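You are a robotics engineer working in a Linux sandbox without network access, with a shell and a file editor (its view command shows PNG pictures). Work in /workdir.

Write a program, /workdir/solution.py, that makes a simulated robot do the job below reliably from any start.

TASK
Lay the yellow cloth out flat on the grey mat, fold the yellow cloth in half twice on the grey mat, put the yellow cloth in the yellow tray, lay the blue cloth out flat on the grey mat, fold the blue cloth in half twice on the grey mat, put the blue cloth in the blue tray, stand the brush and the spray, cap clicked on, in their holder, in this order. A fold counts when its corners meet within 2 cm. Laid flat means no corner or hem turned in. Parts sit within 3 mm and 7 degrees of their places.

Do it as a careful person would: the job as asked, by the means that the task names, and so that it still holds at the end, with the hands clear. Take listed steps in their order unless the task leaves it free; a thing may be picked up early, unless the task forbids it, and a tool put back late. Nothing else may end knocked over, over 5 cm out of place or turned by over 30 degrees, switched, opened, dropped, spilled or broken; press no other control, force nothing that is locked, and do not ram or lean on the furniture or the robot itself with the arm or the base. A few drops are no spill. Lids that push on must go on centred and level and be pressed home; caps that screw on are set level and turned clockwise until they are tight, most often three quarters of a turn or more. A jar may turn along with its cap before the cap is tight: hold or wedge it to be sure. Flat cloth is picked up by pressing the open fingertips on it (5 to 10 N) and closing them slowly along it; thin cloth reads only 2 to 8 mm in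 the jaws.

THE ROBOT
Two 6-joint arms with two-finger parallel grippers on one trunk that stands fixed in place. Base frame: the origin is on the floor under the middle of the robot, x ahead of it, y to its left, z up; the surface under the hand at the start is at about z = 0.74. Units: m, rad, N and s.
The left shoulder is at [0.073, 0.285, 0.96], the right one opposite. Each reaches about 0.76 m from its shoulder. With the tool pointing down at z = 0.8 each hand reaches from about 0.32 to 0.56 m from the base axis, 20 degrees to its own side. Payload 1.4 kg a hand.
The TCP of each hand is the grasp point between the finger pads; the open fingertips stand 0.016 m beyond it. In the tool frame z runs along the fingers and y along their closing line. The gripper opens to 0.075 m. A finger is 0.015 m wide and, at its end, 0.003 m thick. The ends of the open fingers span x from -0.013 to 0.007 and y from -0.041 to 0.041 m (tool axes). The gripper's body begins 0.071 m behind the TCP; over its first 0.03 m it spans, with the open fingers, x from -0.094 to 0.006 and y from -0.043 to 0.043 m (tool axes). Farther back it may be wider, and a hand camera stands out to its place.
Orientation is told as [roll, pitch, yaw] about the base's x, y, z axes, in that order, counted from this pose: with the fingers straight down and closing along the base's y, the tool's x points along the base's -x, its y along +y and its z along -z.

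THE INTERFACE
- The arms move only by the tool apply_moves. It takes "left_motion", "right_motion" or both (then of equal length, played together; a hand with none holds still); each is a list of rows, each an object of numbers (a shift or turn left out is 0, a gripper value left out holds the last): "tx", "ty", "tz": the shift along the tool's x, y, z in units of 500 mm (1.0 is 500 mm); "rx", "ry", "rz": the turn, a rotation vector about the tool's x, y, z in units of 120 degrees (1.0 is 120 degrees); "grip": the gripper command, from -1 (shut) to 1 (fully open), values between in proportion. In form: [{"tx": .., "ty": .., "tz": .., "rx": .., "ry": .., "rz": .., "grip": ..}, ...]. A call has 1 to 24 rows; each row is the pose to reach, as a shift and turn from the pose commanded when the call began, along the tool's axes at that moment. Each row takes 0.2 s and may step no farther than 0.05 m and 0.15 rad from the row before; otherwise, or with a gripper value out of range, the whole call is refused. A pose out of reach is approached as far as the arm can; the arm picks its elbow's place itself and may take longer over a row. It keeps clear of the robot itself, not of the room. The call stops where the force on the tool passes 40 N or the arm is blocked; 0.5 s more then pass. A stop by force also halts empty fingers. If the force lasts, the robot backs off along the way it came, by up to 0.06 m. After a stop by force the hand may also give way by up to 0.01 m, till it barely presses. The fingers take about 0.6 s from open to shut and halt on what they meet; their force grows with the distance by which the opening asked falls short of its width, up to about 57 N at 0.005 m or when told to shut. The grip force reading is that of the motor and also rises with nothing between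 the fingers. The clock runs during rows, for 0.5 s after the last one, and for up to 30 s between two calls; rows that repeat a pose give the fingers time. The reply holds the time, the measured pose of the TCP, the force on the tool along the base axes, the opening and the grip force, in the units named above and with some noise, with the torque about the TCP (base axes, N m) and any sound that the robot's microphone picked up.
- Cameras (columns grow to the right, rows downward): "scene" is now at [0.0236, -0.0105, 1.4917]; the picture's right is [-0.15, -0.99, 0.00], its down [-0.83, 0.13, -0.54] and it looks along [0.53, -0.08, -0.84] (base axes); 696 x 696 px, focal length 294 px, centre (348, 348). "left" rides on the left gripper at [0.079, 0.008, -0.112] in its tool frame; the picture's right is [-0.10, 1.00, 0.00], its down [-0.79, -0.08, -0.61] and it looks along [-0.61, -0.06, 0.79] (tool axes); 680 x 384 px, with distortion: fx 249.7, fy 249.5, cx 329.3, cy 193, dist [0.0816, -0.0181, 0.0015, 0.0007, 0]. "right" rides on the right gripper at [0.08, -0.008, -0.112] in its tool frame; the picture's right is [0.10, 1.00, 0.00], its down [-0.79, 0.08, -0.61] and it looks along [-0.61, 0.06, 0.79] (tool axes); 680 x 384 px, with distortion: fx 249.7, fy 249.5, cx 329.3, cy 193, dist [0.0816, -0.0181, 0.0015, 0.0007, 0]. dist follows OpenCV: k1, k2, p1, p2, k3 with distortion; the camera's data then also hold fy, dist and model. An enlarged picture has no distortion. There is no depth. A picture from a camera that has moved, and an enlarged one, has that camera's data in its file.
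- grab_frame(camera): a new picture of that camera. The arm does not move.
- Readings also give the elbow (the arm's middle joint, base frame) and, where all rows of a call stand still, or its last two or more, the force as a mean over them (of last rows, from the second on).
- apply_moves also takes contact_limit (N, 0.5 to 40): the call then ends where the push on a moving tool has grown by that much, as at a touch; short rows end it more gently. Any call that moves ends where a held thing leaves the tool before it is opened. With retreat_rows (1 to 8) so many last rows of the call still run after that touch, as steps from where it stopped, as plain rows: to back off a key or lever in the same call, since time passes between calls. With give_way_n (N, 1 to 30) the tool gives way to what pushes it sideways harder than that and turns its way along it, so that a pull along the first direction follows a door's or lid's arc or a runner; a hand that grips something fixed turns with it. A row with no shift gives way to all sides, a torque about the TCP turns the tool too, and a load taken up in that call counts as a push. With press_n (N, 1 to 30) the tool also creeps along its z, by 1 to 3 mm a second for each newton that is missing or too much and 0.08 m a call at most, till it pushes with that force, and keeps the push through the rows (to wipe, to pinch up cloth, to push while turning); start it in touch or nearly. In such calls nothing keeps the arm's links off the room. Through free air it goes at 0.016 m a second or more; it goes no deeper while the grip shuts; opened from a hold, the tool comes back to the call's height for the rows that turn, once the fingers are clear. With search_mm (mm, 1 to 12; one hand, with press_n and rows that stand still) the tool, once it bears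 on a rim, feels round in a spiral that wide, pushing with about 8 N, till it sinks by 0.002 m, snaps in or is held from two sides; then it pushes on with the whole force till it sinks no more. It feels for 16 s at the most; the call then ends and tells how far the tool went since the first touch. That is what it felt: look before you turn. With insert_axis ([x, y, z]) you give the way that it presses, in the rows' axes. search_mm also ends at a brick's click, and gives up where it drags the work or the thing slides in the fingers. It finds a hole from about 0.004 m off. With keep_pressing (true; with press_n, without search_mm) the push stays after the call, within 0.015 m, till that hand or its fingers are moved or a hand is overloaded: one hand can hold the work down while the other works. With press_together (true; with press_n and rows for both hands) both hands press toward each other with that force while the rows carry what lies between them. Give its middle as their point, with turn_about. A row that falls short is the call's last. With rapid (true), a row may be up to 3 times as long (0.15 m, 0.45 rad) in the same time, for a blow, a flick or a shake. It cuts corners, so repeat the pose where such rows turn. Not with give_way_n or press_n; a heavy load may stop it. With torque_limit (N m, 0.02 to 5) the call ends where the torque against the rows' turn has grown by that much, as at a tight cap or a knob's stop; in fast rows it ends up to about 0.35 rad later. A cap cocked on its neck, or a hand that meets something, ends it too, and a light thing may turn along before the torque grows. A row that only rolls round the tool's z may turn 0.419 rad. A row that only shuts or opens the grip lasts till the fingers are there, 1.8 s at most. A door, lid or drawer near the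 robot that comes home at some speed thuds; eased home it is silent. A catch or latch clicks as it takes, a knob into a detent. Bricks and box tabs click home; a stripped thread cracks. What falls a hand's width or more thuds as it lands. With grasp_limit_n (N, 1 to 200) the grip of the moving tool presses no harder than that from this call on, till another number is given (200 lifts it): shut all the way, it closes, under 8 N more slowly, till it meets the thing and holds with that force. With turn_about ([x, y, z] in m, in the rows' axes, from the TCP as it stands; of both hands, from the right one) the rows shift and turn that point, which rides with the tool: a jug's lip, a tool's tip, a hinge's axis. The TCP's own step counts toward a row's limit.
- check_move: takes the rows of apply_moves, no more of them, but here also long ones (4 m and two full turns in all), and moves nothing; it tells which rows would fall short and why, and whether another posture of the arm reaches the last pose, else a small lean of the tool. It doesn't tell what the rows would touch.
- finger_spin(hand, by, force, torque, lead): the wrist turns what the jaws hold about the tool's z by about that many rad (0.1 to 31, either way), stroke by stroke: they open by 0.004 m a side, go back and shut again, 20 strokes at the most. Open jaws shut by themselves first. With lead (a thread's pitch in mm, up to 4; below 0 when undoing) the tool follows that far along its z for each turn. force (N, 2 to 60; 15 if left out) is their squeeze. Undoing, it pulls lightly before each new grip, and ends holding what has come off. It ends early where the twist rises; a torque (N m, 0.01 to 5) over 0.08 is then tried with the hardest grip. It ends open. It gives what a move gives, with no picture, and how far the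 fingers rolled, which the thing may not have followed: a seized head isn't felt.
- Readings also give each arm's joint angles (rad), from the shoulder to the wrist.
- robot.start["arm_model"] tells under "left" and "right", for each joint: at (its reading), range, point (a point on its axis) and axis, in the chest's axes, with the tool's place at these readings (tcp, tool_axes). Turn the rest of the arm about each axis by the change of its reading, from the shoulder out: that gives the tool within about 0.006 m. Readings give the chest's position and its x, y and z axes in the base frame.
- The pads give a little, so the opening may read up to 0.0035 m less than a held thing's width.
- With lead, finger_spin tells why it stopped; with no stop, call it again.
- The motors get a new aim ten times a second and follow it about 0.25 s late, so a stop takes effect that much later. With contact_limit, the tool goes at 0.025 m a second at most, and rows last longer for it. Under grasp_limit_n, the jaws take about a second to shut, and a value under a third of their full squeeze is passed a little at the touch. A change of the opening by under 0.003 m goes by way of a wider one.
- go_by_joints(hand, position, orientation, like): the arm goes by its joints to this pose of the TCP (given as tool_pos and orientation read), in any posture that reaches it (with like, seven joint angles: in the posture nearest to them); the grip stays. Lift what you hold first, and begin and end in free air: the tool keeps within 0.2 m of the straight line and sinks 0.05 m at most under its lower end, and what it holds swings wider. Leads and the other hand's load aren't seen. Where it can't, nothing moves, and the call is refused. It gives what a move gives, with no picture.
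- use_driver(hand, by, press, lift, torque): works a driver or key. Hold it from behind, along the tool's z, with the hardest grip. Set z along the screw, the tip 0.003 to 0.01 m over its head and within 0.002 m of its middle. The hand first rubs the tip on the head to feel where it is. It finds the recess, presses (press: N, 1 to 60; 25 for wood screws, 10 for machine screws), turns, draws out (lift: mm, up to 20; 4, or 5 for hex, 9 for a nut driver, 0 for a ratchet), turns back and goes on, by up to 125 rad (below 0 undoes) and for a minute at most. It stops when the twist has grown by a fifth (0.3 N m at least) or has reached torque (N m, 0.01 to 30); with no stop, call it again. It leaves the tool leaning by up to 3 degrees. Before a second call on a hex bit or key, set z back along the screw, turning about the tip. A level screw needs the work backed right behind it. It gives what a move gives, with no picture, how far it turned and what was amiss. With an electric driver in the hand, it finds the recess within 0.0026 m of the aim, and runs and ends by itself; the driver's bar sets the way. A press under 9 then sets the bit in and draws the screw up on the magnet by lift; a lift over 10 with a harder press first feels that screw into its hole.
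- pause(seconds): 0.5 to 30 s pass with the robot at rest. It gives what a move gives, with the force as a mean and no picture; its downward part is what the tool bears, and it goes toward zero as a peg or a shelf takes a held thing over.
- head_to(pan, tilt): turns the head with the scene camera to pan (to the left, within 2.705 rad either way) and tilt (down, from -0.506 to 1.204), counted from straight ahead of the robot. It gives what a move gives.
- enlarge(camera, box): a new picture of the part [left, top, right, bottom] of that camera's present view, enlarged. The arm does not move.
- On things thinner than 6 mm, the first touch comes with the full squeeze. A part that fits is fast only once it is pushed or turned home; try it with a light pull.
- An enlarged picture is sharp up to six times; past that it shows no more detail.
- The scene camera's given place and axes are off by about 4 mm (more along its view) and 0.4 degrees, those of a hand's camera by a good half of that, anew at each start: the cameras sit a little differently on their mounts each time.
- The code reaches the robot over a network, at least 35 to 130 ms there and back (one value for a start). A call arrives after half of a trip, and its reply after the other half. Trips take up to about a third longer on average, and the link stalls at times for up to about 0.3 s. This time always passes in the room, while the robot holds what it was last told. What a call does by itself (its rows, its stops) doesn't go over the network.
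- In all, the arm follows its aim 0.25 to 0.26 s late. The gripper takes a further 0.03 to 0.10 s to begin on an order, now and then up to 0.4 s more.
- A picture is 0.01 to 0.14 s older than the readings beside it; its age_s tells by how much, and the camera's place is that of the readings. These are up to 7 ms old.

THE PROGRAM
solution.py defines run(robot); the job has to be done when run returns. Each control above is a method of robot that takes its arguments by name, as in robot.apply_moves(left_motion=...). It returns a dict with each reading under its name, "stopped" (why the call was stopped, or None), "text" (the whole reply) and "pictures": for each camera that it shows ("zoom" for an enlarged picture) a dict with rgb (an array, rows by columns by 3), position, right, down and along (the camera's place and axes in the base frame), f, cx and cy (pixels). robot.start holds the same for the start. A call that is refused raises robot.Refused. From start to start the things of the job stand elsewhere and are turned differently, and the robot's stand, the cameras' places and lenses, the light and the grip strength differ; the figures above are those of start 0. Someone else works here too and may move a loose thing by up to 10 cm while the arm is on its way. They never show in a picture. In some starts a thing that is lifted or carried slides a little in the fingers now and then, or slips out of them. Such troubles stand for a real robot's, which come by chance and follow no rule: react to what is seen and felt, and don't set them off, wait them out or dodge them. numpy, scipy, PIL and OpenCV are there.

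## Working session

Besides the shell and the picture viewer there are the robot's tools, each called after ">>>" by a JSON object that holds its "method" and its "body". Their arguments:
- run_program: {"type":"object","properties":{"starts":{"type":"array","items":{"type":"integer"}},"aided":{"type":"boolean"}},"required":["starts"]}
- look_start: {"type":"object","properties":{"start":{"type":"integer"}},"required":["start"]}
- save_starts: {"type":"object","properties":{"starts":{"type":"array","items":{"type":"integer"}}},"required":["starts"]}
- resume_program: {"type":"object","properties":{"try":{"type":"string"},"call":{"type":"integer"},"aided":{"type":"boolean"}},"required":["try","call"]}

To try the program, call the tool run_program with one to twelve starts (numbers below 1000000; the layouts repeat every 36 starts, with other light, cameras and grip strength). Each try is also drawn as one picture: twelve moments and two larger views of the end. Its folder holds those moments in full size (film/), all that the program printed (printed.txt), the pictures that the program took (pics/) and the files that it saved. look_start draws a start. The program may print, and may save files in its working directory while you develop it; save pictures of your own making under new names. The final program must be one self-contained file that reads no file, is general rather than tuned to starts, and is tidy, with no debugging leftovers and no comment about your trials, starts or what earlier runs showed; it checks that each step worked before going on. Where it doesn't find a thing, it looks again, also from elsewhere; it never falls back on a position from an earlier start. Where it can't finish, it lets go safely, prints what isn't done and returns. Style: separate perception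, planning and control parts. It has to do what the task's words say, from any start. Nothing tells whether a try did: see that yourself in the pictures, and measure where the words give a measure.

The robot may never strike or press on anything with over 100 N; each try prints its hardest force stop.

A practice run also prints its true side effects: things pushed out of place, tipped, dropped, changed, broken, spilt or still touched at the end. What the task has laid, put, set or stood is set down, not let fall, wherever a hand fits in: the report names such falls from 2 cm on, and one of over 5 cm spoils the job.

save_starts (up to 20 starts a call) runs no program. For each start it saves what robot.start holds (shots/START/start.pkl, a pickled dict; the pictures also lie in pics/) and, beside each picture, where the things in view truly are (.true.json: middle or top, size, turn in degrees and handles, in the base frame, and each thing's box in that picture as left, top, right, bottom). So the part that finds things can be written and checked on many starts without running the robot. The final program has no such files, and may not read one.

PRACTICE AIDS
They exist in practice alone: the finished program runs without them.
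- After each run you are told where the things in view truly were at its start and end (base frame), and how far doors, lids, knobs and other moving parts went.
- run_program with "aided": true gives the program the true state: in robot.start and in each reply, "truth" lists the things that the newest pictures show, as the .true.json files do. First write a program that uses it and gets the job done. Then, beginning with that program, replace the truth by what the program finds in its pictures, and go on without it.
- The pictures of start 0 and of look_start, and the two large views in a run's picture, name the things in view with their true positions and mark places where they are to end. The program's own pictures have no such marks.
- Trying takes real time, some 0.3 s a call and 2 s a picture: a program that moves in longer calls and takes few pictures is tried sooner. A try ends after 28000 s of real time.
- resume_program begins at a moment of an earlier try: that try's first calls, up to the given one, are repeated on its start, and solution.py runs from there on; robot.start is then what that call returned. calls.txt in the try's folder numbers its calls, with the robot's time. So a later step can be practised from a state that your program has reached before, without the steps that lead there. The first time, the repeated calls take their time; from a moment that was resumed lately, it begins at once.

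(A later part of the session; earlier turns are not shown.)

```bash
cd /workdir && cat src/40_plan.py src/45_clothplan.py
```

```text
# ----------------------------------------------------------------------------
# Planning: the room, and hand poses in it
# ----------------------------------------------------------------------------

JOINT_MARGIN, ARM_GAP, ROOM_GAP = 0.12, 0.02, 0.012
AIR_GAP = 0.032  # between hands that carry the cloth
MOST_LEAN = 0.7
PINCH_OPENING, CORNER_OPENING = 0.05, 0.04


class Room:
    """Both arms and what they must keep clear of."""

    PLATE = np.array([0.203, 0.447, 0.008])  # the plate under the arms: front edge, half width, half thickness
    PLATE_HEIGHT, ARM_FOOT = 0.88, 0.07
    LEFT_LIMIT = 0.475  # of the work space, from the mat's middle

    def __init__(self, arms, mat):
        self.arms, self.mat = arms, mat
        self.things = {}

    def gap(self, hand, pose, opening=PINCH_OPENING, ignore=()):
        """The least room between this arm and anything but the other arm."""
        arm = self.arms[hand]
        balls = arm.balls(pose, opening)
        x, y, z, radius = balls.T
        beyond = np.maximum(np.c_[x, abs(y), abs(z - self.PLATE_HEIGHT)] - self.PLATE, 0)
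        foot = np.hypot(np.hypot(x - arm.base[0], y - arm.base[1]), np.maximum(z - 1.0, 0)) - self.ARM_FOOT
        gaps = [(np.linalg.norm(beyond, axis=1) - radius).min(), (foot - radius).min(),
                (self.mat.middle[1] + self.LEFT_LIMIT - y - radius).min(),
                (z - radius - TABLE)[len(FINGER_BALLS):].min()]
        low = balls[z - radius < TABLE + 0.12]
        return min(gaps + [clearance(low, thing) for name, thing in self.things.items() if name not in ignore and len(low)])

    def allows(self, hand, *poses, least=ROOM_GAP, **options):
        return all(self.arms[hand].margin(pose) > JOINT_MARGIN and self.gap(hand, pose, **options) > least
                   for pose in poses)

    def arm_balls(self, hand, pose, opening=PINCH_OPENING):
        """The arm where it truly is, and where the robot takes it to be."""
        arm = self.arms[hand]
        both = np.array([arm.balls(pose, opening), arm.balls(arm.reading_for(pose), opening)])
        both[:, len(FINGER_BALLS) + len(HAND_BALLS):, 3] += 0.007
        return both

    def apart(self, poses, least=ARM_GAP):
        return len(poses) < 2 or min(map(clearance, *(self.arm_balls(hand, poses[hand]) for hand in HANDS))) > least

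    def swing_is_free(self, starts, ends):
        """Whether the arms can turn their joints evenly from these poses to those."""
        joints = {hand: np.linspace(self.arms[hand].joints(starts[hand]), self.arms[hand].joints(ends[hand]), 14)
                  for hand in ends}
        for k in range(12, 0, -1):
            poses = {hand: self.arms[hand].chain(joints[hand][k])[0] for hand in ends}
            if not self.apart(poses, 0.01) or any(self.gap(hand, pose) < 0.006 for hand, pose in poses.items()):
                return False
        return True

    def way_in(self, poses):
        """Poses to pass between the parking places and these, or None."""
        parked = {hand: parking_pose(hand) for hand in poses}
        if self.swing_is_free(parked, poses):
            return []
        for rise, aside, ahead in itertools.product((0.07, 0.14, 0.2), (0.0, 0.05), (0.0, 0.05)):
            via = {hand: self.raised(hand, pose, [ahead, SIDE[hand] * aside, rise]) for hand, pose in poses.items()}
            if all(via.values()) and self.swing_is_free(via, poses) and self.swing_is_free(parked, via):
                return [via]
        return None

    def raised(self, hand, pose, shift, **options):
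        """The fingertips shifted so, with the hand tilted outward as far as the arm needs; or None."""
        outward = unit(pose.p[:2] - self.arms[hand].base[:2])
        poses = (tip_pose(pose.tip + shift, tilted(tilt * outward) @ pose.R) for tilt in np.arange(0, 0.9, 0.05))
        return next((pose for pose in poses if self.allows(hand, pose, **options)), None)


def rim_balls(tray):
    return np.array([[*at(place, TRAY_RIM - 0.002), -0.003] for place in resampled(tray.place(SQUARE * TRAY_HALF), 0.012)])


def column_balls(place, radius, height):
    return np.array([[*at(place, z), radius] for z in np.arange(height - radius / 2, 0, -radius)])


def parking_pose(hand):
    return Pose(np.array([0.33, 0.29 if hand == "left" else -0.34, 1.14]), tool_axes(0.0, 0.75))


def tilted(tilt):
    """The turn that makes downward fingers point toward tilt, by the angle that is its length."""
    return rot(np.r_[-left_of(tilt), 0.0])


@dataclass
class Pinch:
    """Where and how a hand sets its open fingertips on the table."""
    place: np.ndarray
    yaw: float
    lean: float
    opening: float = PINCH_OPENING
    anchor: float = 0.0  # 1 or -1: the finger on that side of the tool's y stays put as the jaws close
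    roll: float = 0.0  # lifts the finger on the tool's +y side

    def pose(self, height=0.0, width=None):
        """The hand's pose, so high above the table, when the jaws have closed to this width."""
        closed = 0.0 if width is None else self.opening - width
        place = self.place + closed / 2 * self.drift
        axes = rot(np.r_[self.roll * along(self.yaw), 0.0]) @ tool_axes(self.yaw, self.lean)
        return tip_pose(at(place, height + 0.005 * abs(np.sin(self.lean))), axes)

    @property
    def drift(self):
        """The way that the hand goes as the jaws close."""
        return self.anchor * left_of(along(self.yaw))

    def undone(self, shut):
        """The pinch that smooths this one out from jaws that stand shut at this place, drawing the cloth taut."""
        opening = self.opening + 0.004
        return replace(self, place=shut - (0.008 + opening / 2) * self.drift, opening=opening)


@dataclass
class Hold:
    """Where a hand holds cloth in the air; tilt is the level direction of its fingers, times the angle."""
    point: np.ndarray
    yaw: float
    tilt: np.ndarray

    def pose(self):
        return tip_pose(self.point, tilted(self.tilt) @ tool_axes(self.yaw))


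def azimuth(room, hand, place):
    return heading(place[:2] - room.arms[hand].base[:2])


def own_turn(room, hand, place, yaw):
    """The same direction, counted within half a turn of the arm's own."""
    return azimuth(room, hand, place) + wrap(yaw - azimuth(room, hand, place))


def reachable_hold(room, hand, point, yaw, tilt=(0.0, 0.0)):
    """The hold nearest to the wished one that the arm can take, or None."""
    bearing = azimuth(room, hand, point)
    yaw = float(np.clip(yaw, bearing - 1.8, bearing + 1.8))
    for more in sorted(np.arange(-0.6, 1.3, 0.1), key=abs):
        hold = Hold(point, yaw, np.asarray(tilt) + more * along(bearing))
        if room.allows(hand, hold.pose()):
            return hold
    return None


def pair_of_holds(room, points, yaws, tilts):
    """Holds for both hands near the wished tilts, but leaning apart as far as it takes; or None."""
    line = unit(points["left"][:2] - points["right"][:2])
    spreads = [spread * line for spread in np.arange(0.0, 0.9, 0.15)] + [np.array([0.0, spread]) for spread in (0.2, 0.4)]
    for spread, outward in sorted(itertools.product(spreads, (0.0, 0.3, 0.6)), key=lambda pair: norm(np.r_[pair])):
        holds = {hand: reachable_hold(room, hand, points[hand], yaws[hand], tilts[hand] - SIDE[hand] * spread
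                                      + outward * along(azimuth(room, hand, points[hand]))) for hand in HANDS}
        if all(holds.values()) and room.apart({hand: hold.pose() for hand, hold in holds.items()}, AIR_GAP):
            return holds
        if not all(holds.values()) and not spread.any():
            break
    return None


def leaning_pinches(room, hand, places, yaw, **options):
    """For each lean at which the hand can set its fingertips down at all these places, those pinches; best first."""
    leans = sorted(np.arange(-0.4, MOST_LEAN + 0.01, 0.1), key=lambda lean: abs(lean - 0.12))
    rows = ([Pinch(place, own_turn(room, hand, places[0], yaw), lean, **options) for place in places] for lean in leans)
    return [row for row in rows if room.allows(hand, *(pinch.pose() for pinch in row), row[-1].pose(0.04))]


def pinch_place(cloth, target, yaw, opening=PINCH_OPENING, inset=0.002):
    """The place nearest to the target at which both fingertips stand on the cloth, or None."""
    places = Grid(target, 0.05, 0.002).points()[..., :2].reshape(-1, 2)
    feet = turned(SQUARE * [0.005, opening / 2 + 0.002], yaw)
    places = places[cloth.grid.look_up(cloth.depth, places[:, None] + feet).min(1) >= inset]
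    return places[np.linalg.norm(places - target, axis=1).argmin()] if len(places) else None


def pinch_options(room, hand, cloth, target, yaws, yaw_cost, opening=PINCH_OPENING):
    """The pinches near a point of the cloth that the hand can take, each with its cost, the cheapest first."""
    options = []
    for yaw in yaws:
        place = pinch_place(cloth, target, yaw, opening)
        for pinch, in [] if place is None else leaning_pinches(room, hand, [place], yaw, opening=opening):
            options.append((yaw_cost(pinch.yaw) + 2 * (pinch.lean - 0.1) ** 2 + 20 * norm(place - target), pinch))
    return sorted(options, key=lambda option: option[0])


def pair_of_pinches(room, options, most=40):
    """The cheapest pair among both hands' options that the arms can get to, and its cost; or None."""
    balls = {hand: [room.arm_balls(hand, pinch.pose(), pinch.opening) for _, pinch in options[hand][:most]] for hand in HANDS}
    pairs = sorted(itertools.product(*(range(len(balls[hand])) for hand in HANDS)),
                   key=lambda pair: options["left"][pair[0]][0] + options["right"][pair[1]][0])
    apart = ((left, right) for left, right in pairs
             if all(clearance(*both) > ARM_GAP for both in zip(balls["left"][left], balls["right"][right])))
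    for left, right in itertools.islice(apart, 6):
        chosen = {"left": options["left"][left], "right": options["right"][right]}
        if room.way_in({hand: pinch.pose(0.04) for hand, (_, pinch) in chosen.items()}) is not None:
            return sum(cost for cost, _ in chosen.values()), {hand: pinch for hand, (_, pinch) in chosen.items()}
    return None


# ----------------------------------------------------------------------------
# Planning: spreading, folding and stowing a cloth
# ----------------------------------------------------------------------------

HEM_INSET = 0.009  # of the outer fingertip from both hems at a corner
TAUT = 0.012  # how much farther apart than the hem is long the soft arms are told to go
DRAG_HEIGHT, LIFT_HEIGHT, STOW_HEIGHT = 0.055, 0.27, 0.05
STOW_ROLL = 0.03  # lowers the finger that slides along the mat
FOLD_INSET = 0.014
RAMPS = (1.0, 0.55)  # shares of the full run-up for a shallow touchdown


@dataclass
class Carry:
    """A pinch by one or both hands, and the way they then go."""
    pinches: dict
    way: list  # poses per hand, step by step
    onward: np.ndarray  # the direction in which the cloth is laid down


@dataclass
class Hang(Carry):
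    """A carry with the cloth taut between the hands; its way down is planned once the gap between them is known."""
    yaws: dict
    end: np.ndarray  # where the middle between the hands ends
    length: float  # of the cloth below the hands
    gap: float  # between the hands
    ramp: float  # how much of the run-up for a shallow touchdown there is room for

    def stations(self, gap):
        """The way down: the tail meets the table at a shallow angle, so that it is drawn out and not tucked under."""
        steps = [(self.length + 0.03 + 0.06 * self.ramp, self.length + 0.035),
                 (self.length + 0.02 + 0.055 * self.ramp, self.length + 0.006),
                 (self.length + 0.005 * self.ramp, self.length - 0.022), (0.075, 0.06)]
        return [(self.end - self.onward * short, height, gap, 0.0) for short, height in steps]


@dataclass
class Slide:
    """Shut fingertips that press on the cloth and shift it."""
    pinches: dict
    shifts: dict


def pair_way(room, stations, yaws, leans):
    """Both hands' poses along stations of (middle, height, gap, turn), or None."""
    way = []
    for middle, height, gap, turn in stations:
        points = {hand: at(middle + SIDE[hand] * gap / 2 * along(np.pi / 2 + turn), height) for hand in HANDS}
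        holds = pair_of_holds(room, points, {hand: yaws[hand] + turn for hand in HANDS},
                              {hand: leans[hand] * along(yaws[hand] + turn) for hand in HANDS})
        if holds is None:
            return None
        way.append({hand: hold.pose() for hand, hold in holds.items()})
    halfway = ({hand: a[hand].towards(b[hand], 0.5) for hand in HANDS} for a, b in zip(way, way[1:]))
    return way if all(map(room.apart, halfway)) else None


def rising(start, end, count=3):
    """Stations from one to the other that gain their height and their gap early."""
    return [tuple(a + (min(1.0, 1.5 * share) if k in (1, 2) else share) * (b - a) for k, (a, b) in enumerate(zip(start, end)))
            for share in np.linspace(0, 1, count + 1)]


def station_of(pinches, height):
    across = pinches["left"].place - pinches["right"].place
    return (pinches["left"].place + pinches["right"].place) / 2, height, norm(across), wrap(heading(across) - np.pi / 2)


def flat_places(mat):
    """Where a flat cloth is best laid: on the mat, or else near it."""
    y = np.clip(0.0, mat.middle[1] - 0.012, mat.middle[1] + 0.012)
    return [np.array([mat.middle[0] + x, y]) for x in (-0.005, -0.02, 0.012, -0.035, 0.03, 0.055, -0.06, 0.08)]


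def hem_pinches(room, cloth, hem, way):
    """Pinches at the hem's ends, for laying it away from the robot (way 1) or toward it (-1), and their cost; or None."""
    ends, ways = (dict(zip(HANDS, pair[::-int(way)])) for pair in (hem.ends, hem.ways))
    if abs(wrap(heading(ends["left"] - ends["right"]) - np.pi / 2)) > 1.75:
        return None
    options = {}
    for hand in HANDS:
        best, inward = heading(ways[hand]), way * SIDE[hand] * -left_of(ways[hand])
        target = ends[hand] + HEM_INSET * ways[hand] + (HEM_INSET + PINCH_OPENING / 2) * inward
        options[hand] = pinch_options(room, hand, cloth, target, best + np.add.outer([0, np.pi], [-0.5, -0.25, 0, 0.25, 0.5]).ravel(),
                                      lambda yaw: 8 * wrap(yaw - best, np.pi) ** 2 + 1.7 * (np.cos(yaw - best) < 0))
    pair = pair_of_pinches(room, options)
    return pair and (*pair, {hand: wrap(pair[1][hand].yaw - heading(ways[hand]) - SIDE[hand] * np.pi / 2) for hand in HANDS})


def spreading(room, hand, inner, yaw, onward):
    """Ways to open the jaws on the table while the inner finger stays at this place."""
    anchor = -np.sign(left_of(along(yaw)) @ onward)
    end = inner - anchor * PINCH_OPENING / 2 * left_of(along(yaw))
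    rows = leaning_pinches(room, hand, [inner - 0.035 * onward, end], yaw, anchor=anchor)
    return [row[-1] for row in rows if abs(row[-1].yaw - yaw) < 1e-6]


def plan_laying(room, hang, gap):
< truncated lines 305-334 >
...yaws, dict.fromkeys(HANDS, 0.1))


def plan_span(room, cloth, tips):
    """Lift a tangled cloth by two far tips, draw it taut between them and lay it down; or None."""
    places = sorted((cloth.within(tip, 0.036) for tip in tips), key=lambda place: -place[1])
    options = {}
    for hand, place, other in zip(HANDS, places, places[::-1]):
        turns = (0.0, 0.4, -0.4, 0.8, -0.8, 1.2, -1.2, np.pi)
        options[hand] = sorted(((abs(turn) + 2 * (pinch.lean - 0.1) ** 2, pinch) for turn in turns
                                for pinch, in leaning_pinches(room, hand, [place], heading(other - place) + turn)),
                               key=lambda option: option[0])
    pair = pair_of_pinches(room, options)
    for target, way in itertools.product(flat_places(room.mat), (1.0, -1.0)) if pair else ():
        start, onward = station_of(pair[1], 0.04), np.array([way, 0.0])
        yaws = {hand: pinch.yaw - start[3] for hand, pinch in pair[1].items()}
        hang = Hang(pair[1], [], onward, yaws, target + 0.06 * onward, 0.175, start[2], 0.5)
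        hang.way = span_way(room, hang, hang.gap) and pair_way(room, rising(start, hang.stations(hang.gap)[0]), yaws,
                                                               dict.fromkeys(HANDS, 0.1))
        if hang.way:
            return hang
    return None


def plan_drag(room, hand, cloth, corner, end, height):
    """Draw the cloth by a corner to this place, at first so high; or None."""
    onward, best = unit(end - corner.place), heading(corner.inward) + np.pi / 2
    turn = wrap(heading(onward) - heading(-corner.inward))
    options = pinch_options(room, hand, cloth, corner.place,
                            [best + more + half for more in (-0.6, -0.3, 0, 0.3, 0.6) for half in (0, np.pi)],
                            lambda yaw: 2 * wrap(yaw - best, np.pi) ** 2, CORNER_OPENING)
    for _, pinch in options[:8]:
        route = [(pinch.place, DRAG_HEIGHT, 0.0), (end - 0.02 * onward, DRAG_HEIGHT, turn), (end, 0.012, turn)]
        if height > DRAG_HEIGHT:
            route[1:1] = [(end - onward * (height - 0.04), height, turn), (end - onward * (height - 0.08), height - 0.06, turn)]
        holds = [reachable_hold(room, hand, at(place, z), pinch.yaw + more) for place, z, more in route]
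        if all(holds) and all(room.way_in({hand: pose}) is not None for pose in (pinch.pose(0.04), holds[-1].pose())):
            return Carry({hand: pinch}, [{hand: pose} for pose in (pinch.pose(0.03), *(hold.pose() for hold in holds))], onward)
    return None


def sweeps(cloth, end, things):
    """Whether the cloth would be drawn over one of these places on its way."""
    hull = cv2.convexHull(np.vstack([cloth.outline[::5], end]).astype(np.float32))
    return any(cv2.pointPolygonTest(hull, (float(x), float(y)), True) > -0.008 for x, y in things)


def plan_opening_drag(room, cloth, things, height, shunned):
    """The drag onto the mat that is likeliest to open the cloth, rather not by a corner at the shunned places; or None."""
    options = []
    for corner in cloth.corners:
        merit = 0.5 * corner.quality + 0.2 * (2.2 - corner.angle) - sum(norm(corner.place - place) < 0.04 for place in shunned)
        for offset in itertools.product(np.arange(-0.12, 0.13, 0.04), repeat=2):
            end = room.mat.place(offset)
            way = unit(end - corner.place)
            if norm(end - corner.place) > 0.08 and corner.angle < 2.3:
                fitness = 1.5 * abs(way[1]) if height > DRAG_HEIGHT else unit(corner.place - cloth.middle) @ way
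                cost = 6 * norm(end - 0.17 * way - room.mat.middle) - fitness - merit
                options.append((cost + sweeps(cloth, end, things), corner, end))
    tried = []
    for _, corner, end in sorted(options, key=lambda option: option[0]):
        for hand in sorted(HANDS, key=lambda hand: -SIDE[hand] * (corner.place[1] + end[1] / 2)):
            base = room.arms[hand].base[:2]
            if max(norm(end - base), norm(corner.place - base) - 0.04) < 0.6 and tried.count((corner.index, hand)) < 4:
                tried.append((corner.index, hand))
                plan = plan_drag(room, hand, cloth, corner, end, height)
                if plan:
                    return plan
    return None


def plan_slide(room, spots, shifts):
    """Both hands' fingertips on these two spots, to go on by these shifts; or None."""
    plans = []
    for order in ((0, 1), (1, 0)):
        if spots[order[0]][1] < spots[order[1]][1] - 0.06:
            continue
        options = {hand: [] for hand in HANDS}
        for (hand, k), turn in itertools.product(zip(HANDS, order), (0, -0.5, 0.5, -1.0, 1.0)):
            yaw = azimuth(room, hand, spots[k]) + turn
            place = spots[k] + 0.004 * along(yaw)
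            options[hand] += [(2 * (pinch.lean - 0.15) ** 2 + 0.2 * abs(turn), pinch) for pinch, _ in
                              leaning_pinches(room, hand, [place, place + shifts[k]], yaw, opening=0.0) if pinch.lean > 0.05]
        pair = pair_of_pinches(room, {hand: sorted(found, key=lambda option: option[0]) for hand, found in options.items()})
        moves = {hand: shifts[k] for hand, k in zip(HANDS, order)}
        if pair and room.apart({hand: pinch.pose().moved(np.r_[moves[hand], 0.0]) for hand, pinch in pair[1].items()}):
            plans.append((pair[0], Slide(pair[1], moves)))
    return min(plans, key=lambda plan: plan[0])[1] if plans else None


def spot_within(cloth, start, way):
    """The first place from start along this way that has room for a fingertip on the cloth."""
    places = start + np.outer(np.arange(-0.01, 0.09, 0.001), way)
    return places[(cloth.grid.look_up(cloth.depth, places) > 0.008).argmax()]


def plan_stretch(room, cloth, quad):
    """Pin one end of the shortest side and pull at the other, nearer to the pleat, to draw that out; or None."""
    k = int(quad.lengths.argmin())
    a, b, beyond_b, beyond_a = np.roll(quad.corners, -k, 0)
    shares = np.linspace(0.08, 0.92, 40)
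    lines = np.array([a + s * (b - a) + t * (beyond_a - a) for s in shares for t in (0.08, 0.16, 0.24, 0.32)])
    creases = cloth.grid.look_up(cloth.creases, lines).reshape(len(shares), -1).mean(1) ** 2
    if creases @ shares > 0.5 * creases.sum():
        a, b, beyond_a, beyond_b = b, a, beyond_b, beyond_a
    for pulled, pinned in ((0.05, 0.05), (0.05, 0.25), (0.25, 0.25), (0.25, 0.5), (0.5, 0.5), (0.05, 0.6), (0.25, 0.9)):
        start, opposite, pin = a + pulled * (beyond_a - a), b + pulled * (beyond_b - b), b + pinned * (beyond_b - b)
        way, missing = unit(start - opposite), CLOTH_SIDE - norm(start - opposite)
        for back in (0.0, 0.06) if missing > 0.003 else ():
            spots = [spot_within(cloth, start, -way), spot_within(cloth, pin + (0.012 + back) * way, way)]
            plan = plan_slide(room, spots, [(missing + 0.006) * way, np.zeros(2)])
            if plan:
                return plan
    return None


def plan_corner_pull(room, cloth, quad, k):
    """Pin the cloth and pull a rumpled corner out along the diagonal; or None."""
    start, way = quad.corners[k], quad.inward(k)
    pull = -(min(quad.corner_gaps[k], 0.03) + 0.006) * way
    plans = (plan_slide(room, [spot_within(cloth, start, way), start + far * turned(way, angle)], [pull, np.zeros(2)])
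             for far, angle in ((0.25, 0.0), (0.18, 0.0), (0.2, 0.45), (0.2, -0.45)))
    return next(filter(None, plans), None)


def plan_corner_lift(room, cloth, quad, k):
    """A pinch that raises a corner off the mat, so that a tip which is turned under falls open; or None."""
    options, outer = [], quad.corners[k] + (max(quad.corner_gaps[k], 0.014) + 0.026) * quad.inward(k)
    for hand, half, turn in itertools.product(HANDS, (1, -1), (0.0, 0.35, -0.35)):
        way = turned(quad.inward(k), turn)
        place = outer + PINCH_OPENING / 2 * way
        options += [(abs(wrap(pinch.yaw - azimuth(room, hand, place))) + 2 * abs(pinch.lean - 0.1) + 4 * abs(turn), hand, pinch)
                    for _, pinch in leaning_pinches(room, hand, [place + PINCH_OPENING / 2 * way, place],
                                                    heading(way) - half * np.pi / 2, anchor=half)]
    plans = ({hand: pinch} for _, hand, pinch in sorted(options, key=lambda option: option[0])[:6]
             if room.way_in({hand: pinch.pose(0.04)}) is not None)
    return next(plans, None)


def skew_of(quad, mat):
    return wrap(heading(quad.midpoints[0] - quad.midpoints[2]) - mat.yaw, np.pi / 2)


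def plan_shift(room, cloth, quad):
    """Draw the spread cloth toward the mat's middle, and square with it, by the two corners that lead; or None."""
    way = flat_places(room.mat)[0] - quad.middle
    k = quad.facing(way)
    ends = [(quad.corners[j], quad.inward(j)) for j in (k, (k + 1) % 4)]
    for share, inset in itertools.product((1.0, 0.5), (0.0, 0.2)):
        shift, turn = share * unit(way) * min(norm(way), 0.09), -share * np.clip(skew_of(quad, room.mat), -0.3, 0.3)
        spots = [spot_within(cloth, corner + inset * (other - corner), inward) for (corner, inward), (other, _) in zip(ends, ends[::-1])]
        plan = plan_slide(room, spots, [quad.middle + shift + turned(spot - quad.middle, turn) - spot for spot in spots])
        if plan:
            return plan
    return None


def fold_pinches(room, ends):
    """Pinches that close across the line between these ends, and their cost; or None."""
    inset = FOLD_INSET * unit(ends[0] - ends[1])
    places = sorted([ends[0] - inset, ends[1] + inset], key=lambda place: -place[1])
    options = {hand: sorted(((2 * (pinch.lean - 0.15) ** 2, pinch) for pinch, in
                             leaning_pinches(room, hand, [place], heading(other - place))), key=lambda option: option[0])
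               for hand, place, other in zip(HANDS, places, places[::-1])}
    return pair_of_pinches(room, options)


def plan_fold(room, pinches, target, onward, ramp):
    """Lift a cloth double by pinches on its middle line and lay it down with its middle at target; or None."""
    start, pleat = station_of(pinches, 0.03), PINCH_OPENING / 2
    gap, turn = start[2] + 0.003, start[3] + wrap(heading(onward) - start[3], np.pi)
    length = CLOTH_SIDE / 2 - pleat
    end = target + onward * (length - CLOTH_SIDE / 4)
    steps = [(length + 0.11 * ramp, length + 0.02), (length + 0.06 * ramp, length + 0.003), (length + 0.01 * ramp, length - 0.015),
             (length / 2 + 0.005, length / 2), (0.022, 0.02), (0.0, 0.005),
             (-0.004, 0.011), (-pleat - 0.008, 0.012)]  # the open jaws topple the pleat, clear of the upper layer
    stations = [(end - onward * short, height, gap, turn) for short, height in steps]
    yaws, leans = ({hand: value(pinch) for hand, pinch in pinches.items()}
                   for value in (lambda pinch: pinch.yaw - start[3], lambda pinch: pinch.lean))
    way = (pair_way(room, stations[:1], yaws, leans) and pair_way(room, stations[-1:], yaws, leans)
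           and pair_way(room, rising((start[0], length + 0.025, gap, start[3]), stations[0], 2) + stations[1:], yaws, leans))
    return way and Carry(pinches, [{hand: pinch.pose(0.03) for hand, pinch in pinches.items()}] + way, onward)


def fold_places(mat, onward, length):
    """Places on the mat for the middle of a folded cloth, so long, whose fold leads onward; the best in reach first."""
    free = MAT_HALF - 0.012 - CLOTH_SIDE * abs(onward) / 4 - length * abs(onward[::-1]) / 2
    places = [mat.place(free * share) for share in itertools.product((-1, -0.5, 0, 0.5, 1), repeat=2)]
    return sorted(places, key=lambda place: norm(place - [0.42, 0.0]))


def plan_first_fold(room, quad, side):
    """Fold the flat cloth and lay it turned so that both hands can take it for the second fold; or None."""
    k = quad.facing(np.array([0.0, 1.0]))
    pair = fold_pinches(room, quad.midpoints[[k, k - 2]])
    for way, ramp, angle in itertools.product((side, -side), RAMPS, np.radians([60, 70, 80, 120, 110, 100, 50, 90])) if pair else ():
        onward, places = along(way * angle), []
        for place in fold_places(room.mat, onward, CLOTH_SIDE):
            places += [place] * all(norm(place - other) > 0.017 for other in places)
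        for target in places[:5]:
            plan = plan_fold(room, pair[1], target, onward, ramp)
            second = target + np.outer([1, -1], onward) * CLOTH_SIDE / 4
            if plan and all(fold_pinches(room, second + [shift, 0]) for shift in (0.008, -0.008)):
                return plan
    return None


def plan_second_fold(room, spine, hem, tray):
    """Fold the once-folded cloth across, and lay it so that it can be drawn to the tray by its closed corner; or None."""
    pair = fold_pinches(room, [spine, hem])
    side, closed = np.sign(tray.middle[1] - room.mat.middle[1]), np.sign(spine[1] - hem[1]) * np.pi / 4
    for ramp, angle in itertools.product(RAMPS, side * np.radians([45, 60, 25, 10, -10]) - closed) if pair else ():
        outward = along(angle + closed)
        places = fold_places(room.mat, along(angle), CLOTH_SIDE / 2)
        for target in sorted(places, key=lambda place: norm(place - room.mat.place([-0.04, 0.05 * side]))):
            plan = plan_fold(room, pair[1], target, along(angle), ramp)
            if plan and plan_stow(room, target + (CLOTH_SIDE / 8 ** 0.5 + 0.008) * outward, -outward, tray):
                return plan
    return None


def plan_stow(room, corner, inward, tray):
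    """Gather the folded cloth's closed corner from outside, and draw it over the rim and along the tray's diagonal; or None."""
    hand = "left" if tray.middle[1] > room.mat.middle[1] else "right"
    onward = max((unit(turned(c, tray.yaw)) for c in SQUARE), key=lambda way: way @ unit(tray.middle - corner - 0.1 * inward))
    held, turn = PINCH_OPENING - 0.008, wrap(heading(onward) - heading(-inward))
    end = tray.middle + onward * (CLOTH_SIDE / 8 ** 0.5 - held + 0.01)
    yaws = heading(inward) + np.array([1, -1]) * np.pi / 2
    for yaw in sorted(yaws, key=lambda yaw: abs(wrap(yaw - azimuth(room, hand, corner)))):
        anchor = np.sign(left_of(along(yaw)) @ inward)
        place = corner + (held - PINCH_OPENING / 2) * inward + 0.002 * along(yaw)
        for pinch, in leaning_pinches(room, hand, [place], yaw, anchor=anchor, roll=anchor * STOW_ROLL)[:3]:
            start = pinch.pose(0.03, 0.0).tip[:2]
            route = [(start - 0.015 * inward, STOW_HEIGHT, 0.0), (end - 0.17 * onward, STOW_HEIGHT, turn),
                     (end - 0.08 * onward, STOW_HEIGHT, turn), (end - 0.015 * onward, 0.034, turn), (end, TRAY_FLOOR + 0.008, turn)]
            if (start - route[1][0]) @ onward > 0:
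                del route[1]
            holds = [reachable_hold(room, hand, at(place, z), pinch.yaw + more) for place, z, more in route]
            if all(holds) and room.way_in({hand: pinch.pose(0.04)}) is not None:
                return Carry({hand: pinch}, [{hand: hold.pose()} for hold in holds], onward)
    return None
```

```bash
cd /workdir && sed -n 95,130p src/45_clothplan.py && cat src/50_control.py src/60_setup.py
```

```text
    rows = leaning_pinches(room, hand, [inner - 0.035 * onward, end], yaw, anchor=anchor)
    return [row[-1] for row in rows if abs(row[-1].yaw - yaw) < 1e-6]


def plan_laying(room, hang, gap):
    """The way down with this gap between the hands, and the pinches that are undone at its end; or None."""
    spreads = [spreading(room, hand, hang.end + [0, SIDE[hand] * gap / 2], hang.yaws[hand], hang.onward) for hand in HANDS]
    spread = next((dict(zip(HANDS, pair)) for pair in itertools.product(*spreads)
                   if room.apart({hand: pinch.pose(0, 0) for hand, pinch in zip(HANDS, pair)})), None)
    way = spread and pair_way(room, hang.stations(gap), hang.yaws, {hand: spread[hand].lean for hand in HANDS})
    return way and (way, spread)


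def plan_hang(room, cloth, hem):
    """Lift the cloth by the ends of this hem and lay it down on the mat. Returns the cost and the plan, or None."""
    plans, length = [], CLOTH_SIDE - HEM_INSET - PINCH_OPENING
    gap = min(CLOTH_SIDE, hem.length + 0.04) - 2 * HEM_INSET
    for way in (1.0, -1.0):
        pair = hem_pinches(room, cloth, hem, way)
        for ramp, (rank, target) in itertools.product(RAMPS, enumerate(flat_places(room.mat))) if pair else ():
            cost, pinches, yaws = pair
            onward, start = np.array([way, 0.0]), station_of(pinches, 0.04)
            hang = Hang(pinches, [], onward, yaws, target + onward * (length - CLOTH_SIDE / 2), length, gap, ramp)
            laying = plan_laying(room, hang, gap)
            hang.way = laying and pair_way(room, rising(start, hang.stations(gap + TAUT)[0]), yaws,
                                           {hand: laying[1][hand].lean for hand in HANDS})
            if hang.way:
                plans.append((cost + 0.1 * rank + 2 * (1 - ramp) + 0.3 * abs(start[3]), hang))
                break
    return min(plans, key=lambda plan: plan[0], default=None)


def span_way(room, hang, gap):
    """The way down, with this gap, for a cloth that is not held by a hem; or None."""
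    return pair_way(room, hang.stations(gap) + [(hang.end, 0.012, gap, 0.0)], hang.yaws, dict.fromkeys(HANDS, 0.1))


# ----------------------------------------------------------------------------
# Control: moves, cameras and touches
# ----------------------------------------------------------------------------

ROW_TIME, MAX_ROWS = 0.2, 24


def grip_value(opening):
    return float(np.clip(2 * opening / FULL_OPENING - 1, -1, 1))


class Motion:
    """Moves the hands between true poses, keeping track of what is commanded."""

    def __init__(self, robot):
        self.robot = robot
        self.reply = robot.start
        self.arms = {hand: Arm(hand) for hand in HANDS}
        self.command = {hand: self.reading(hand) for hand in HANDS}
        self.adrift = dict.fromkeys(HANDS, False)
        self.opening = {hand: FULL_OPENING if self.width(hand) > 0.07 else self.width(hand) for hand in HANDS}

    def call(self, name, **arguments):
        reply = getattr(self.robot, name)(**arguments)
        if "left_tool_pos" in reply:
            self.reply = reply
        return reply

    def reading(self, hand):
        turn = Rotation.from_euler("xyz", self.reply[hand + "_orientation"]).as_matrix()
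        return Pose(np.array(self.reply[hand + "_tool_pos"], float), turn @ POINTING_DOWN)

    def pose(self, hand):
        return self.arms[hand].true_pose(self.reading(hand))

    def width(self, hand):
        return self.reply[hand + "_gripper_width"]

    def force(self, hand):
        return np.array(self.reply[hand + "_force"], float)

    def _rows(self, hand, steps):
        start, rows = self.command[hand], []
        for pose, opening in steps:
            shift = start.R.T @ (pose.p - start.p) / 0.5
            turn = rot_vector(start.R.T @ pose.R) / np.radians(120)
            values = map(float, (*shift, *turn, grip_value(opening)))
            rows.append(dict(zip(("tx", "ty", "tz", "rx", "ry", "rz", "grip"), values)))
        return rows

    def _short_rows(self, rows, scale):
        """The rows cut up so that none steps too far, each with the number of the row that it came from."""
        last, result = self.command, []
        for number, row in enumerate(rows):
            poses = {hand: self.arms[hand].within_reach(pose) for hand, (pose, _) in row.items()}
            count = 1 + int(max(max(norm(pose.p - last[hand].p) / 0.049, norm(rot_vector(last[hand].R.T @ pose.R)) / 0.147)
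                                for hand, pose in poses.items()) / scale)
            result += [(number, {hand: (last[hand].towards(pose, (k + 1) / count), row[hand][1]) for hand, pose in poses.items()})
                       for k in range(count)]
            last = poses
        return result

    def play(self, steps, persist=False, **options):
        """Run rows of (commanded pose, opening) per hand. Returns why they ended early, or None.

        With persist they go on after a row that falls short or in which the jaws come up empty.
        """
        rows = [{hand: way[min(k, len(way) - 1)] for hand, way in steps.items()} for k in range(max(map(len, steps.values())))]
        while rows:
            short = self._short_rows(rows, 3 if options.get("rapid") else 1)
            numbers, part = zip(*short[:MAX_ROWS])
            reply = self.call("apply_moves", **{hand + "_motion": self._rows(hand, [row[hand] for row in part])
                                                for hand in steps}, **options)
            cut = reply["stopped"] or " ".join(f"{key} {reply[key]}" for key in reply if "out of reach" in key)
            row = re.search(r"row (\d+)", cut)
            done = int(np.clip(int(row.group(1)), 1, len(part))) if row else len(part)
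            for hand in steps:
                self.command[hand], self.opening[hand] = part[done - 1][hand]
                if reply["stopped"] or f"{hand} hand" in cut:
                    self.command[hand] = self.reading(hand)
                    self.adrift[hand] |= not reply["stopped"]
            if cut and not (persist and ("out of reach" in cut or "left the tool" in cut)):
                return cut
            rows = rows[numbers[done - 1] + 1:] if cut else [row for _, row in short[MAX_ROWS:]]
        return None

    def resume_command(self, hand):
        """After a row has fallen short, command the present pose anew so that it is known again."""
        if self.adrift[hand]:
            command = self.command[hand]
            angles = Rotation.from_matrix(command.R @ POINTING_DOWN).as_euler("xyz")
            try:
                self.call("go_by_joints", hand=hand, position=command.p.tolist(), orientation=angles.tolist(),
                          like=list(self.reply[hand + "_joint angles"]))
                self.adrift[hand] = False
            except self.robot.Refused:
                pass

    def steps(self, ways, speed, openings=None, leads=None):
        """Rows through the true poses in ways, all hands passing theirs together."""
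        rows = {hand: [] for hand in ways}
        last, passed = dict(self.command), {hand: self.reading(hand) for hand in ways}
        for poses in zip(*ways.values()):
            aims = {hand: self.arms[hand].reading_for(pose) for hand, pose in zip(ways, poses)}
            goal = {hand: aim.led(leads[hand]) if leads else self.arms[hand].overcoming(passed[hand], aim)
                    for hand, aim in aims.items()}
            passed = aims
            count = max(max(norm(goal[hand].p - last[hand].p) / (speed * ROW_TIME),
                            norm(rot_vector(last[hand].R.T @ goal[hand].R)) / 0.14) for hand in ways)
            count = max(1, int(np.ceil(count)))
            for hand in ways:
                opening = (openings or {}).get(hand, self.opening[hand])
                rows[hand] += [(last[hand].towards(goal[hand], (k + 1) / count), opening) for k in range(count)]
            last.update(goal)
        return rows

    def move(self, ways, speed=0.22, openings=None, leads=None, **options):
        return self.play(self.steps(ways, speed, openings, leads), **options)

    def travel(self, ways, openings=None, **options):
        """Go through these true poses in free air, turning the joints evenly."""
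        rows = {hand: [] for hand in ways}
        last = {hand: self.arms[hand].joints(self.command[hand]) for hand in ways}
        for poses in zip(*ways.values()):
            goal = {hand: self.arms[hand].joints(self.arms[hand].reading_for(pose)) for hand, pose in zip(ways, poses)}
            for count in itertools.count(1):
                part = {hand: [self.arms[hand].chain(q)[0] for q in np.linspace(last[hand], goal[hand], count + 1)]
                        for hand in ways}
                if all(norm(b.p - a.p) < 0.06 and norm(rot_vector(a.R.T @ b.R)) < 0.24
                       for way in part.values() for a, b in zip(way, way[1:])):
                    break
            for hand in ways:
                rows[hand] += [(pose, (openings or {}).get(hand, self.opening[hand])) for pose in part[hand][1:]]
            last = goal
        for hand, way in rows.items():
            (end, opening), before = way.pop(), way[-1][0] if way else self.command[hand]
            way += [(before.towards(end, share), opening) for share in (0.55, 0.85, 1.0, 1.0)]
        return self.play(rows, rapid=True, **options)

    def lead(self, hand):
        """How far the command is ahead of the reading."""
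        command, reading = self.command[hand], self.reading(hand)
        return Pose(command.p - reading.p, command.R @ reading.R.T)

    def press(self, poses, force):
        """From just above, press down at these true poses. Returns the leads that keep the push."""
        lags = {hand: self.lead(hand) for hand in poses}
        leads = {hand: lags[hand].led(self.arms[hand].give(pose, -force * UP)) for hand, pose in poses.items()}
        rows = self.steps({hand: [pose] for hand, pose in poses.items()}, 0.1, leads=lags)
        for hand, pose in poses.items():
            touch, opening = rows[hand][-1]
            push = self.arms[hand].reading_for(pose).led(leads[hand])
            rows[hand] += [(touch, opening), (push, opening)]
        self.play(rows)
        return leads

    def settle(self, goals, reach=0.0015, turn=0.006, tries=4):
        """Push the commands on until the hands, which trail them, stand at these true poses."""
        goals = {hand: self.arms[hand].reading_for(pose) for hand, pose in goals.items()}
        for _ in range(tries):
            steps = {}
            for hand, goal in goals.items():
                arm, now = self.arms[hand], self.reading(hand)
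                if norm(goal.tip - now.tip) > reach or norm(rot_vector(goal.R @ now.R.T)) > turn:
                    q, aimed = arm.joints(now), arm.joints(self.command[hand])
                    error = np.clip(arm.joints(goal) - q, -0.03, 0.03)
                    lead = np.sign(error) * np.clip(np.sign(error) * (aimed - q), 0.6 * arm.LAG, 3 * arm.LAG)
                    aim = arm.chain(np.where(abs(error) > min(0.0012, reach), q + error + lead, aimed))[0]
                    steps[hand] = [(aim, self.opening[hand])]
            if not steps:
                return None
            cut = self.play(steps)
            if cut:
                return cut
        return None

    def grip(self, openings, rows=1, **options):
        """Take the jaws to these openings evenly, with the hands standing still."""
        return self.play({hand: [(self.command[hand], self.opening[hand] + (goal - self.opening[hand]) * (k + 1) / rows)
                                 for k in range(rows)] for hand, goal in openings.items()}, **options)


class Cameras:
    """Takes pictures and gives them their cameras' true poses."""

    def __init__(self, motion):
        self.motion = motion
        self.correction = Pose(np.zeros(3), np.eye(3))
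        self.wide, self.head = {}, None

    def _take(self, camera, name, **arguments):
        reply = self.motion.call(name, camera=camera, **arguments)
        view = View(next(iter(reply["pictures"].values())))
        if camera == "scene":
            view.pose = Pose(view.told.p + self.correction.p, self.correction.R @ view.told.R)
        else:
            view.pose = self.motion.arms[camera].true_camera(self.motion.reading(camera), view.told)
        return view

    def whole(self, camera):
        self.wide[camera] = self._take(camera, "grab_frame")
        return self.wide[camera]

    def enlarged(self, camera, box):
        return self._take(camera, "enlarge", box=[int(round(v)) for v in box])

    def scene(self, places, border=0.0, height=0.0):
        """An enlarged scene picture that holds these places on the table."""
        wide = self.wide["scene"]
        corners = [at(place + border * corner, z) for place in np.atleast_2d(places)
                   for corner in SQUARE for z in (0.0, height)]
        pixels = wide.project(corners)
        size = len(wide.rgb)
        half = float(np.clip(np.ptp(pixels, axis=0).max() / 2, size / 12, size / 2))
        middle = np.clip((pixels.min(0) + pixels.max(0)) / 2, half, size - half)
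        return self.enlarged("scene", [*(middle - half), *(middle + half)])

    def glance(self, find):
        """Turn the head this way and that until find(view) gives something, and turn it back."""
        pan, tilt = self.head
        for more_pan, more_tilt in ((0.0, 0.0), (0.4, -0.1), (-0.4, -0.1)):
            self.motion.call("head_to", pan=pan + more_pan, tilt=tilt + more_tilt)
            found = find(self.enlarged("scene", [140, 140, 556, 556]))
            if found:
                break
        self.motion.call("head_to", pan=pan, tilt=tilt)
        return found

    def close_up(self, hand, points):
        """An enlarged picture from a hand that holds these points."""
        wide = self.whole(hand)
        pixels, size = wide.project(points), np.array(wide.rgb.shape[1::-1])
        half = size / 2 * np.clip((np.ptp(pixels, axis=0) / size).max(), 0.25, 0.7)
        middle = np.clip((pixels.min(0) + pixels.max(0)) / 2, half, size - half)
        return self.enlarged(hand, [*(middle - half), *(middle + half)])


def by_hand(way):
    """A list of poses per hand, from a list of steps that each give every hand's pose."""
    return {hand: [step[hand] for step in way] for hand in way[0]}


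class Hands:
    """Takes the hands between their parking places and the work."""

    def __init__(self, motion, cameras, room):
        self.motion, self.cameras, self.room = motion, cameras, room

    def approach(self, poses, openings=None):
        """Whether the hands got from their parking places to these poses."""
        via = self.room.way_in(poses)
        if via is None or self.motion.travel(by_hand(via + [poses]), openings, persist=True):
            return False
        for hand in poses:
            self.motion.resume_command(hand)
        return all(norm(self.motion.pose(hand).tip - pose.tip) < 0.025 for hand, pose in poses.items())

    def park(self, hands, rise=0.0):
        motion, poses = self.motion, {hand: self.motion.pose(hand) for hand in hands}
        if rise:
            poses = {hand: self.room.raised(hand, pose, rise * UP) or pose.moved(rise * UP) for hand, pose in poses.items()}
            motion.move(by_hand([poses]), speed=0.15, persist=True)
        parked, via = {hand: parking_pose(hand) for hand in hands}, self.room.way_in(poses)
        if via is None and len(hands) > 1:
            for hand in sorted(hands, key=lambda hand: poses[hand].p[0]):
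                self.park([hand])
            return
        motion.travel(by_hand((via or []) + [parked]), persist=True)
        for hand in hands:
            motion.resume_command(hand)

def sighting_poses(arm, mat):
    """Hand poses of varied posture from which the camera sees most of the mat."""
    wishes = [(-0.16, 0.08, 0.20, 0.1, 0.15), (-0.08, 0.07, 0.15, 1.3, 0.15), (-0.05, 0.10, 0.13, 0.7, 0.45),
              (-0.14, -0.04, 0.16, 0.0, 0.35), (-0.02, 0.00, 0.13, 1.0, 0.10), (-0.12, 0.02, 0.21, 0.6, 0.20),
              (-0.10, 0.13, 0.14, 0.9, 0.05)]
    poses = []
    for x, y, height, yaw, lean in wishes:
        point = at(mat.place([x, y * arm.side]), height)
        point[0] = max(point[0], 0.26)
        options = (Pose(point, tool_axes(-arm.side * yaw, lean + more)) for more in np.arange(0, 0.5, 0.05))
        poses += list(itertools.islice((pose for pose in options if arm.margin(pose) > 0.15), 1))
    return poses


def set_up(motion, cameras):
    """Clear the view, find the mat and calibrate the scene camera and both arms against it."""
    motion.move({hand: [parking_pose(hand)] for hand in HANDS}, openings=dict.fromkeys(HANDS, FULL_OPENING))
    for pan, tilt in ((-0.1, 1.0), (0.1, 0.9), (-0.3, 0.9)):
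        motion.call("head_to", pan=pan, tilt=tilt)
        mat = find_mat(cameras.whole("scene"))
        view = mat and cameras.scene(mat.middle, MAT_HALF + 0.04)
        fit = mat and fit_camera_to_mat(view, mat, (25, 12, 5, 3))
        if fit:
            break
    else:
        raise Failed("the mat was not found")
    cameras.head = pan, tilt
    shift = (view.told.p - fit[0].p) * [1, 1, 0]
    mat.middle = mat.middle + shift[:2]
    cameras.correction = Pose(fit[0].p + shift - view.told.p, fit[0].R @ view.told.R.T)
    cameras.wide["scene"].pose = fit[0].moved(shift)
    for hand in HANDS:
        arm, sightings = motion.arms[hand], []
        fingertips = fingertip_gaps(cameras.enlarged(hand, [250, 120, 420, 216]), motion.reading(hand),
                                    motion.width(hand))
        for pose in sighting_poses(arm, mat):
            motion.travel({hand: [pose]})
            view = cameras.whole(hand)
            fit = fit_camera_to_mat(view, mat, (32, 15, 6, 3), gripper_shadow(view))
            if fit:
                sightings.append(Sighting(motion.reading(hand), view.told, *fit))
                arm.errors = fit_arm_errors(arm, sightings, fingertips)
        DBG(hand, len(sightings), 'sightings, last err', fit and np.degrees(rot_vector(fit[0].R @ view.pose.R.T)).round(2), fit and ((fit[0].p - view.pose.p) * 1e3).round(1), bool(fingertips))
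        if len(sightings) < 3:
            raise Failed(f"the {hand} camera does not see the mat")
        motion.travel({hand: [parking_pose(hand)]})
    return mat
```

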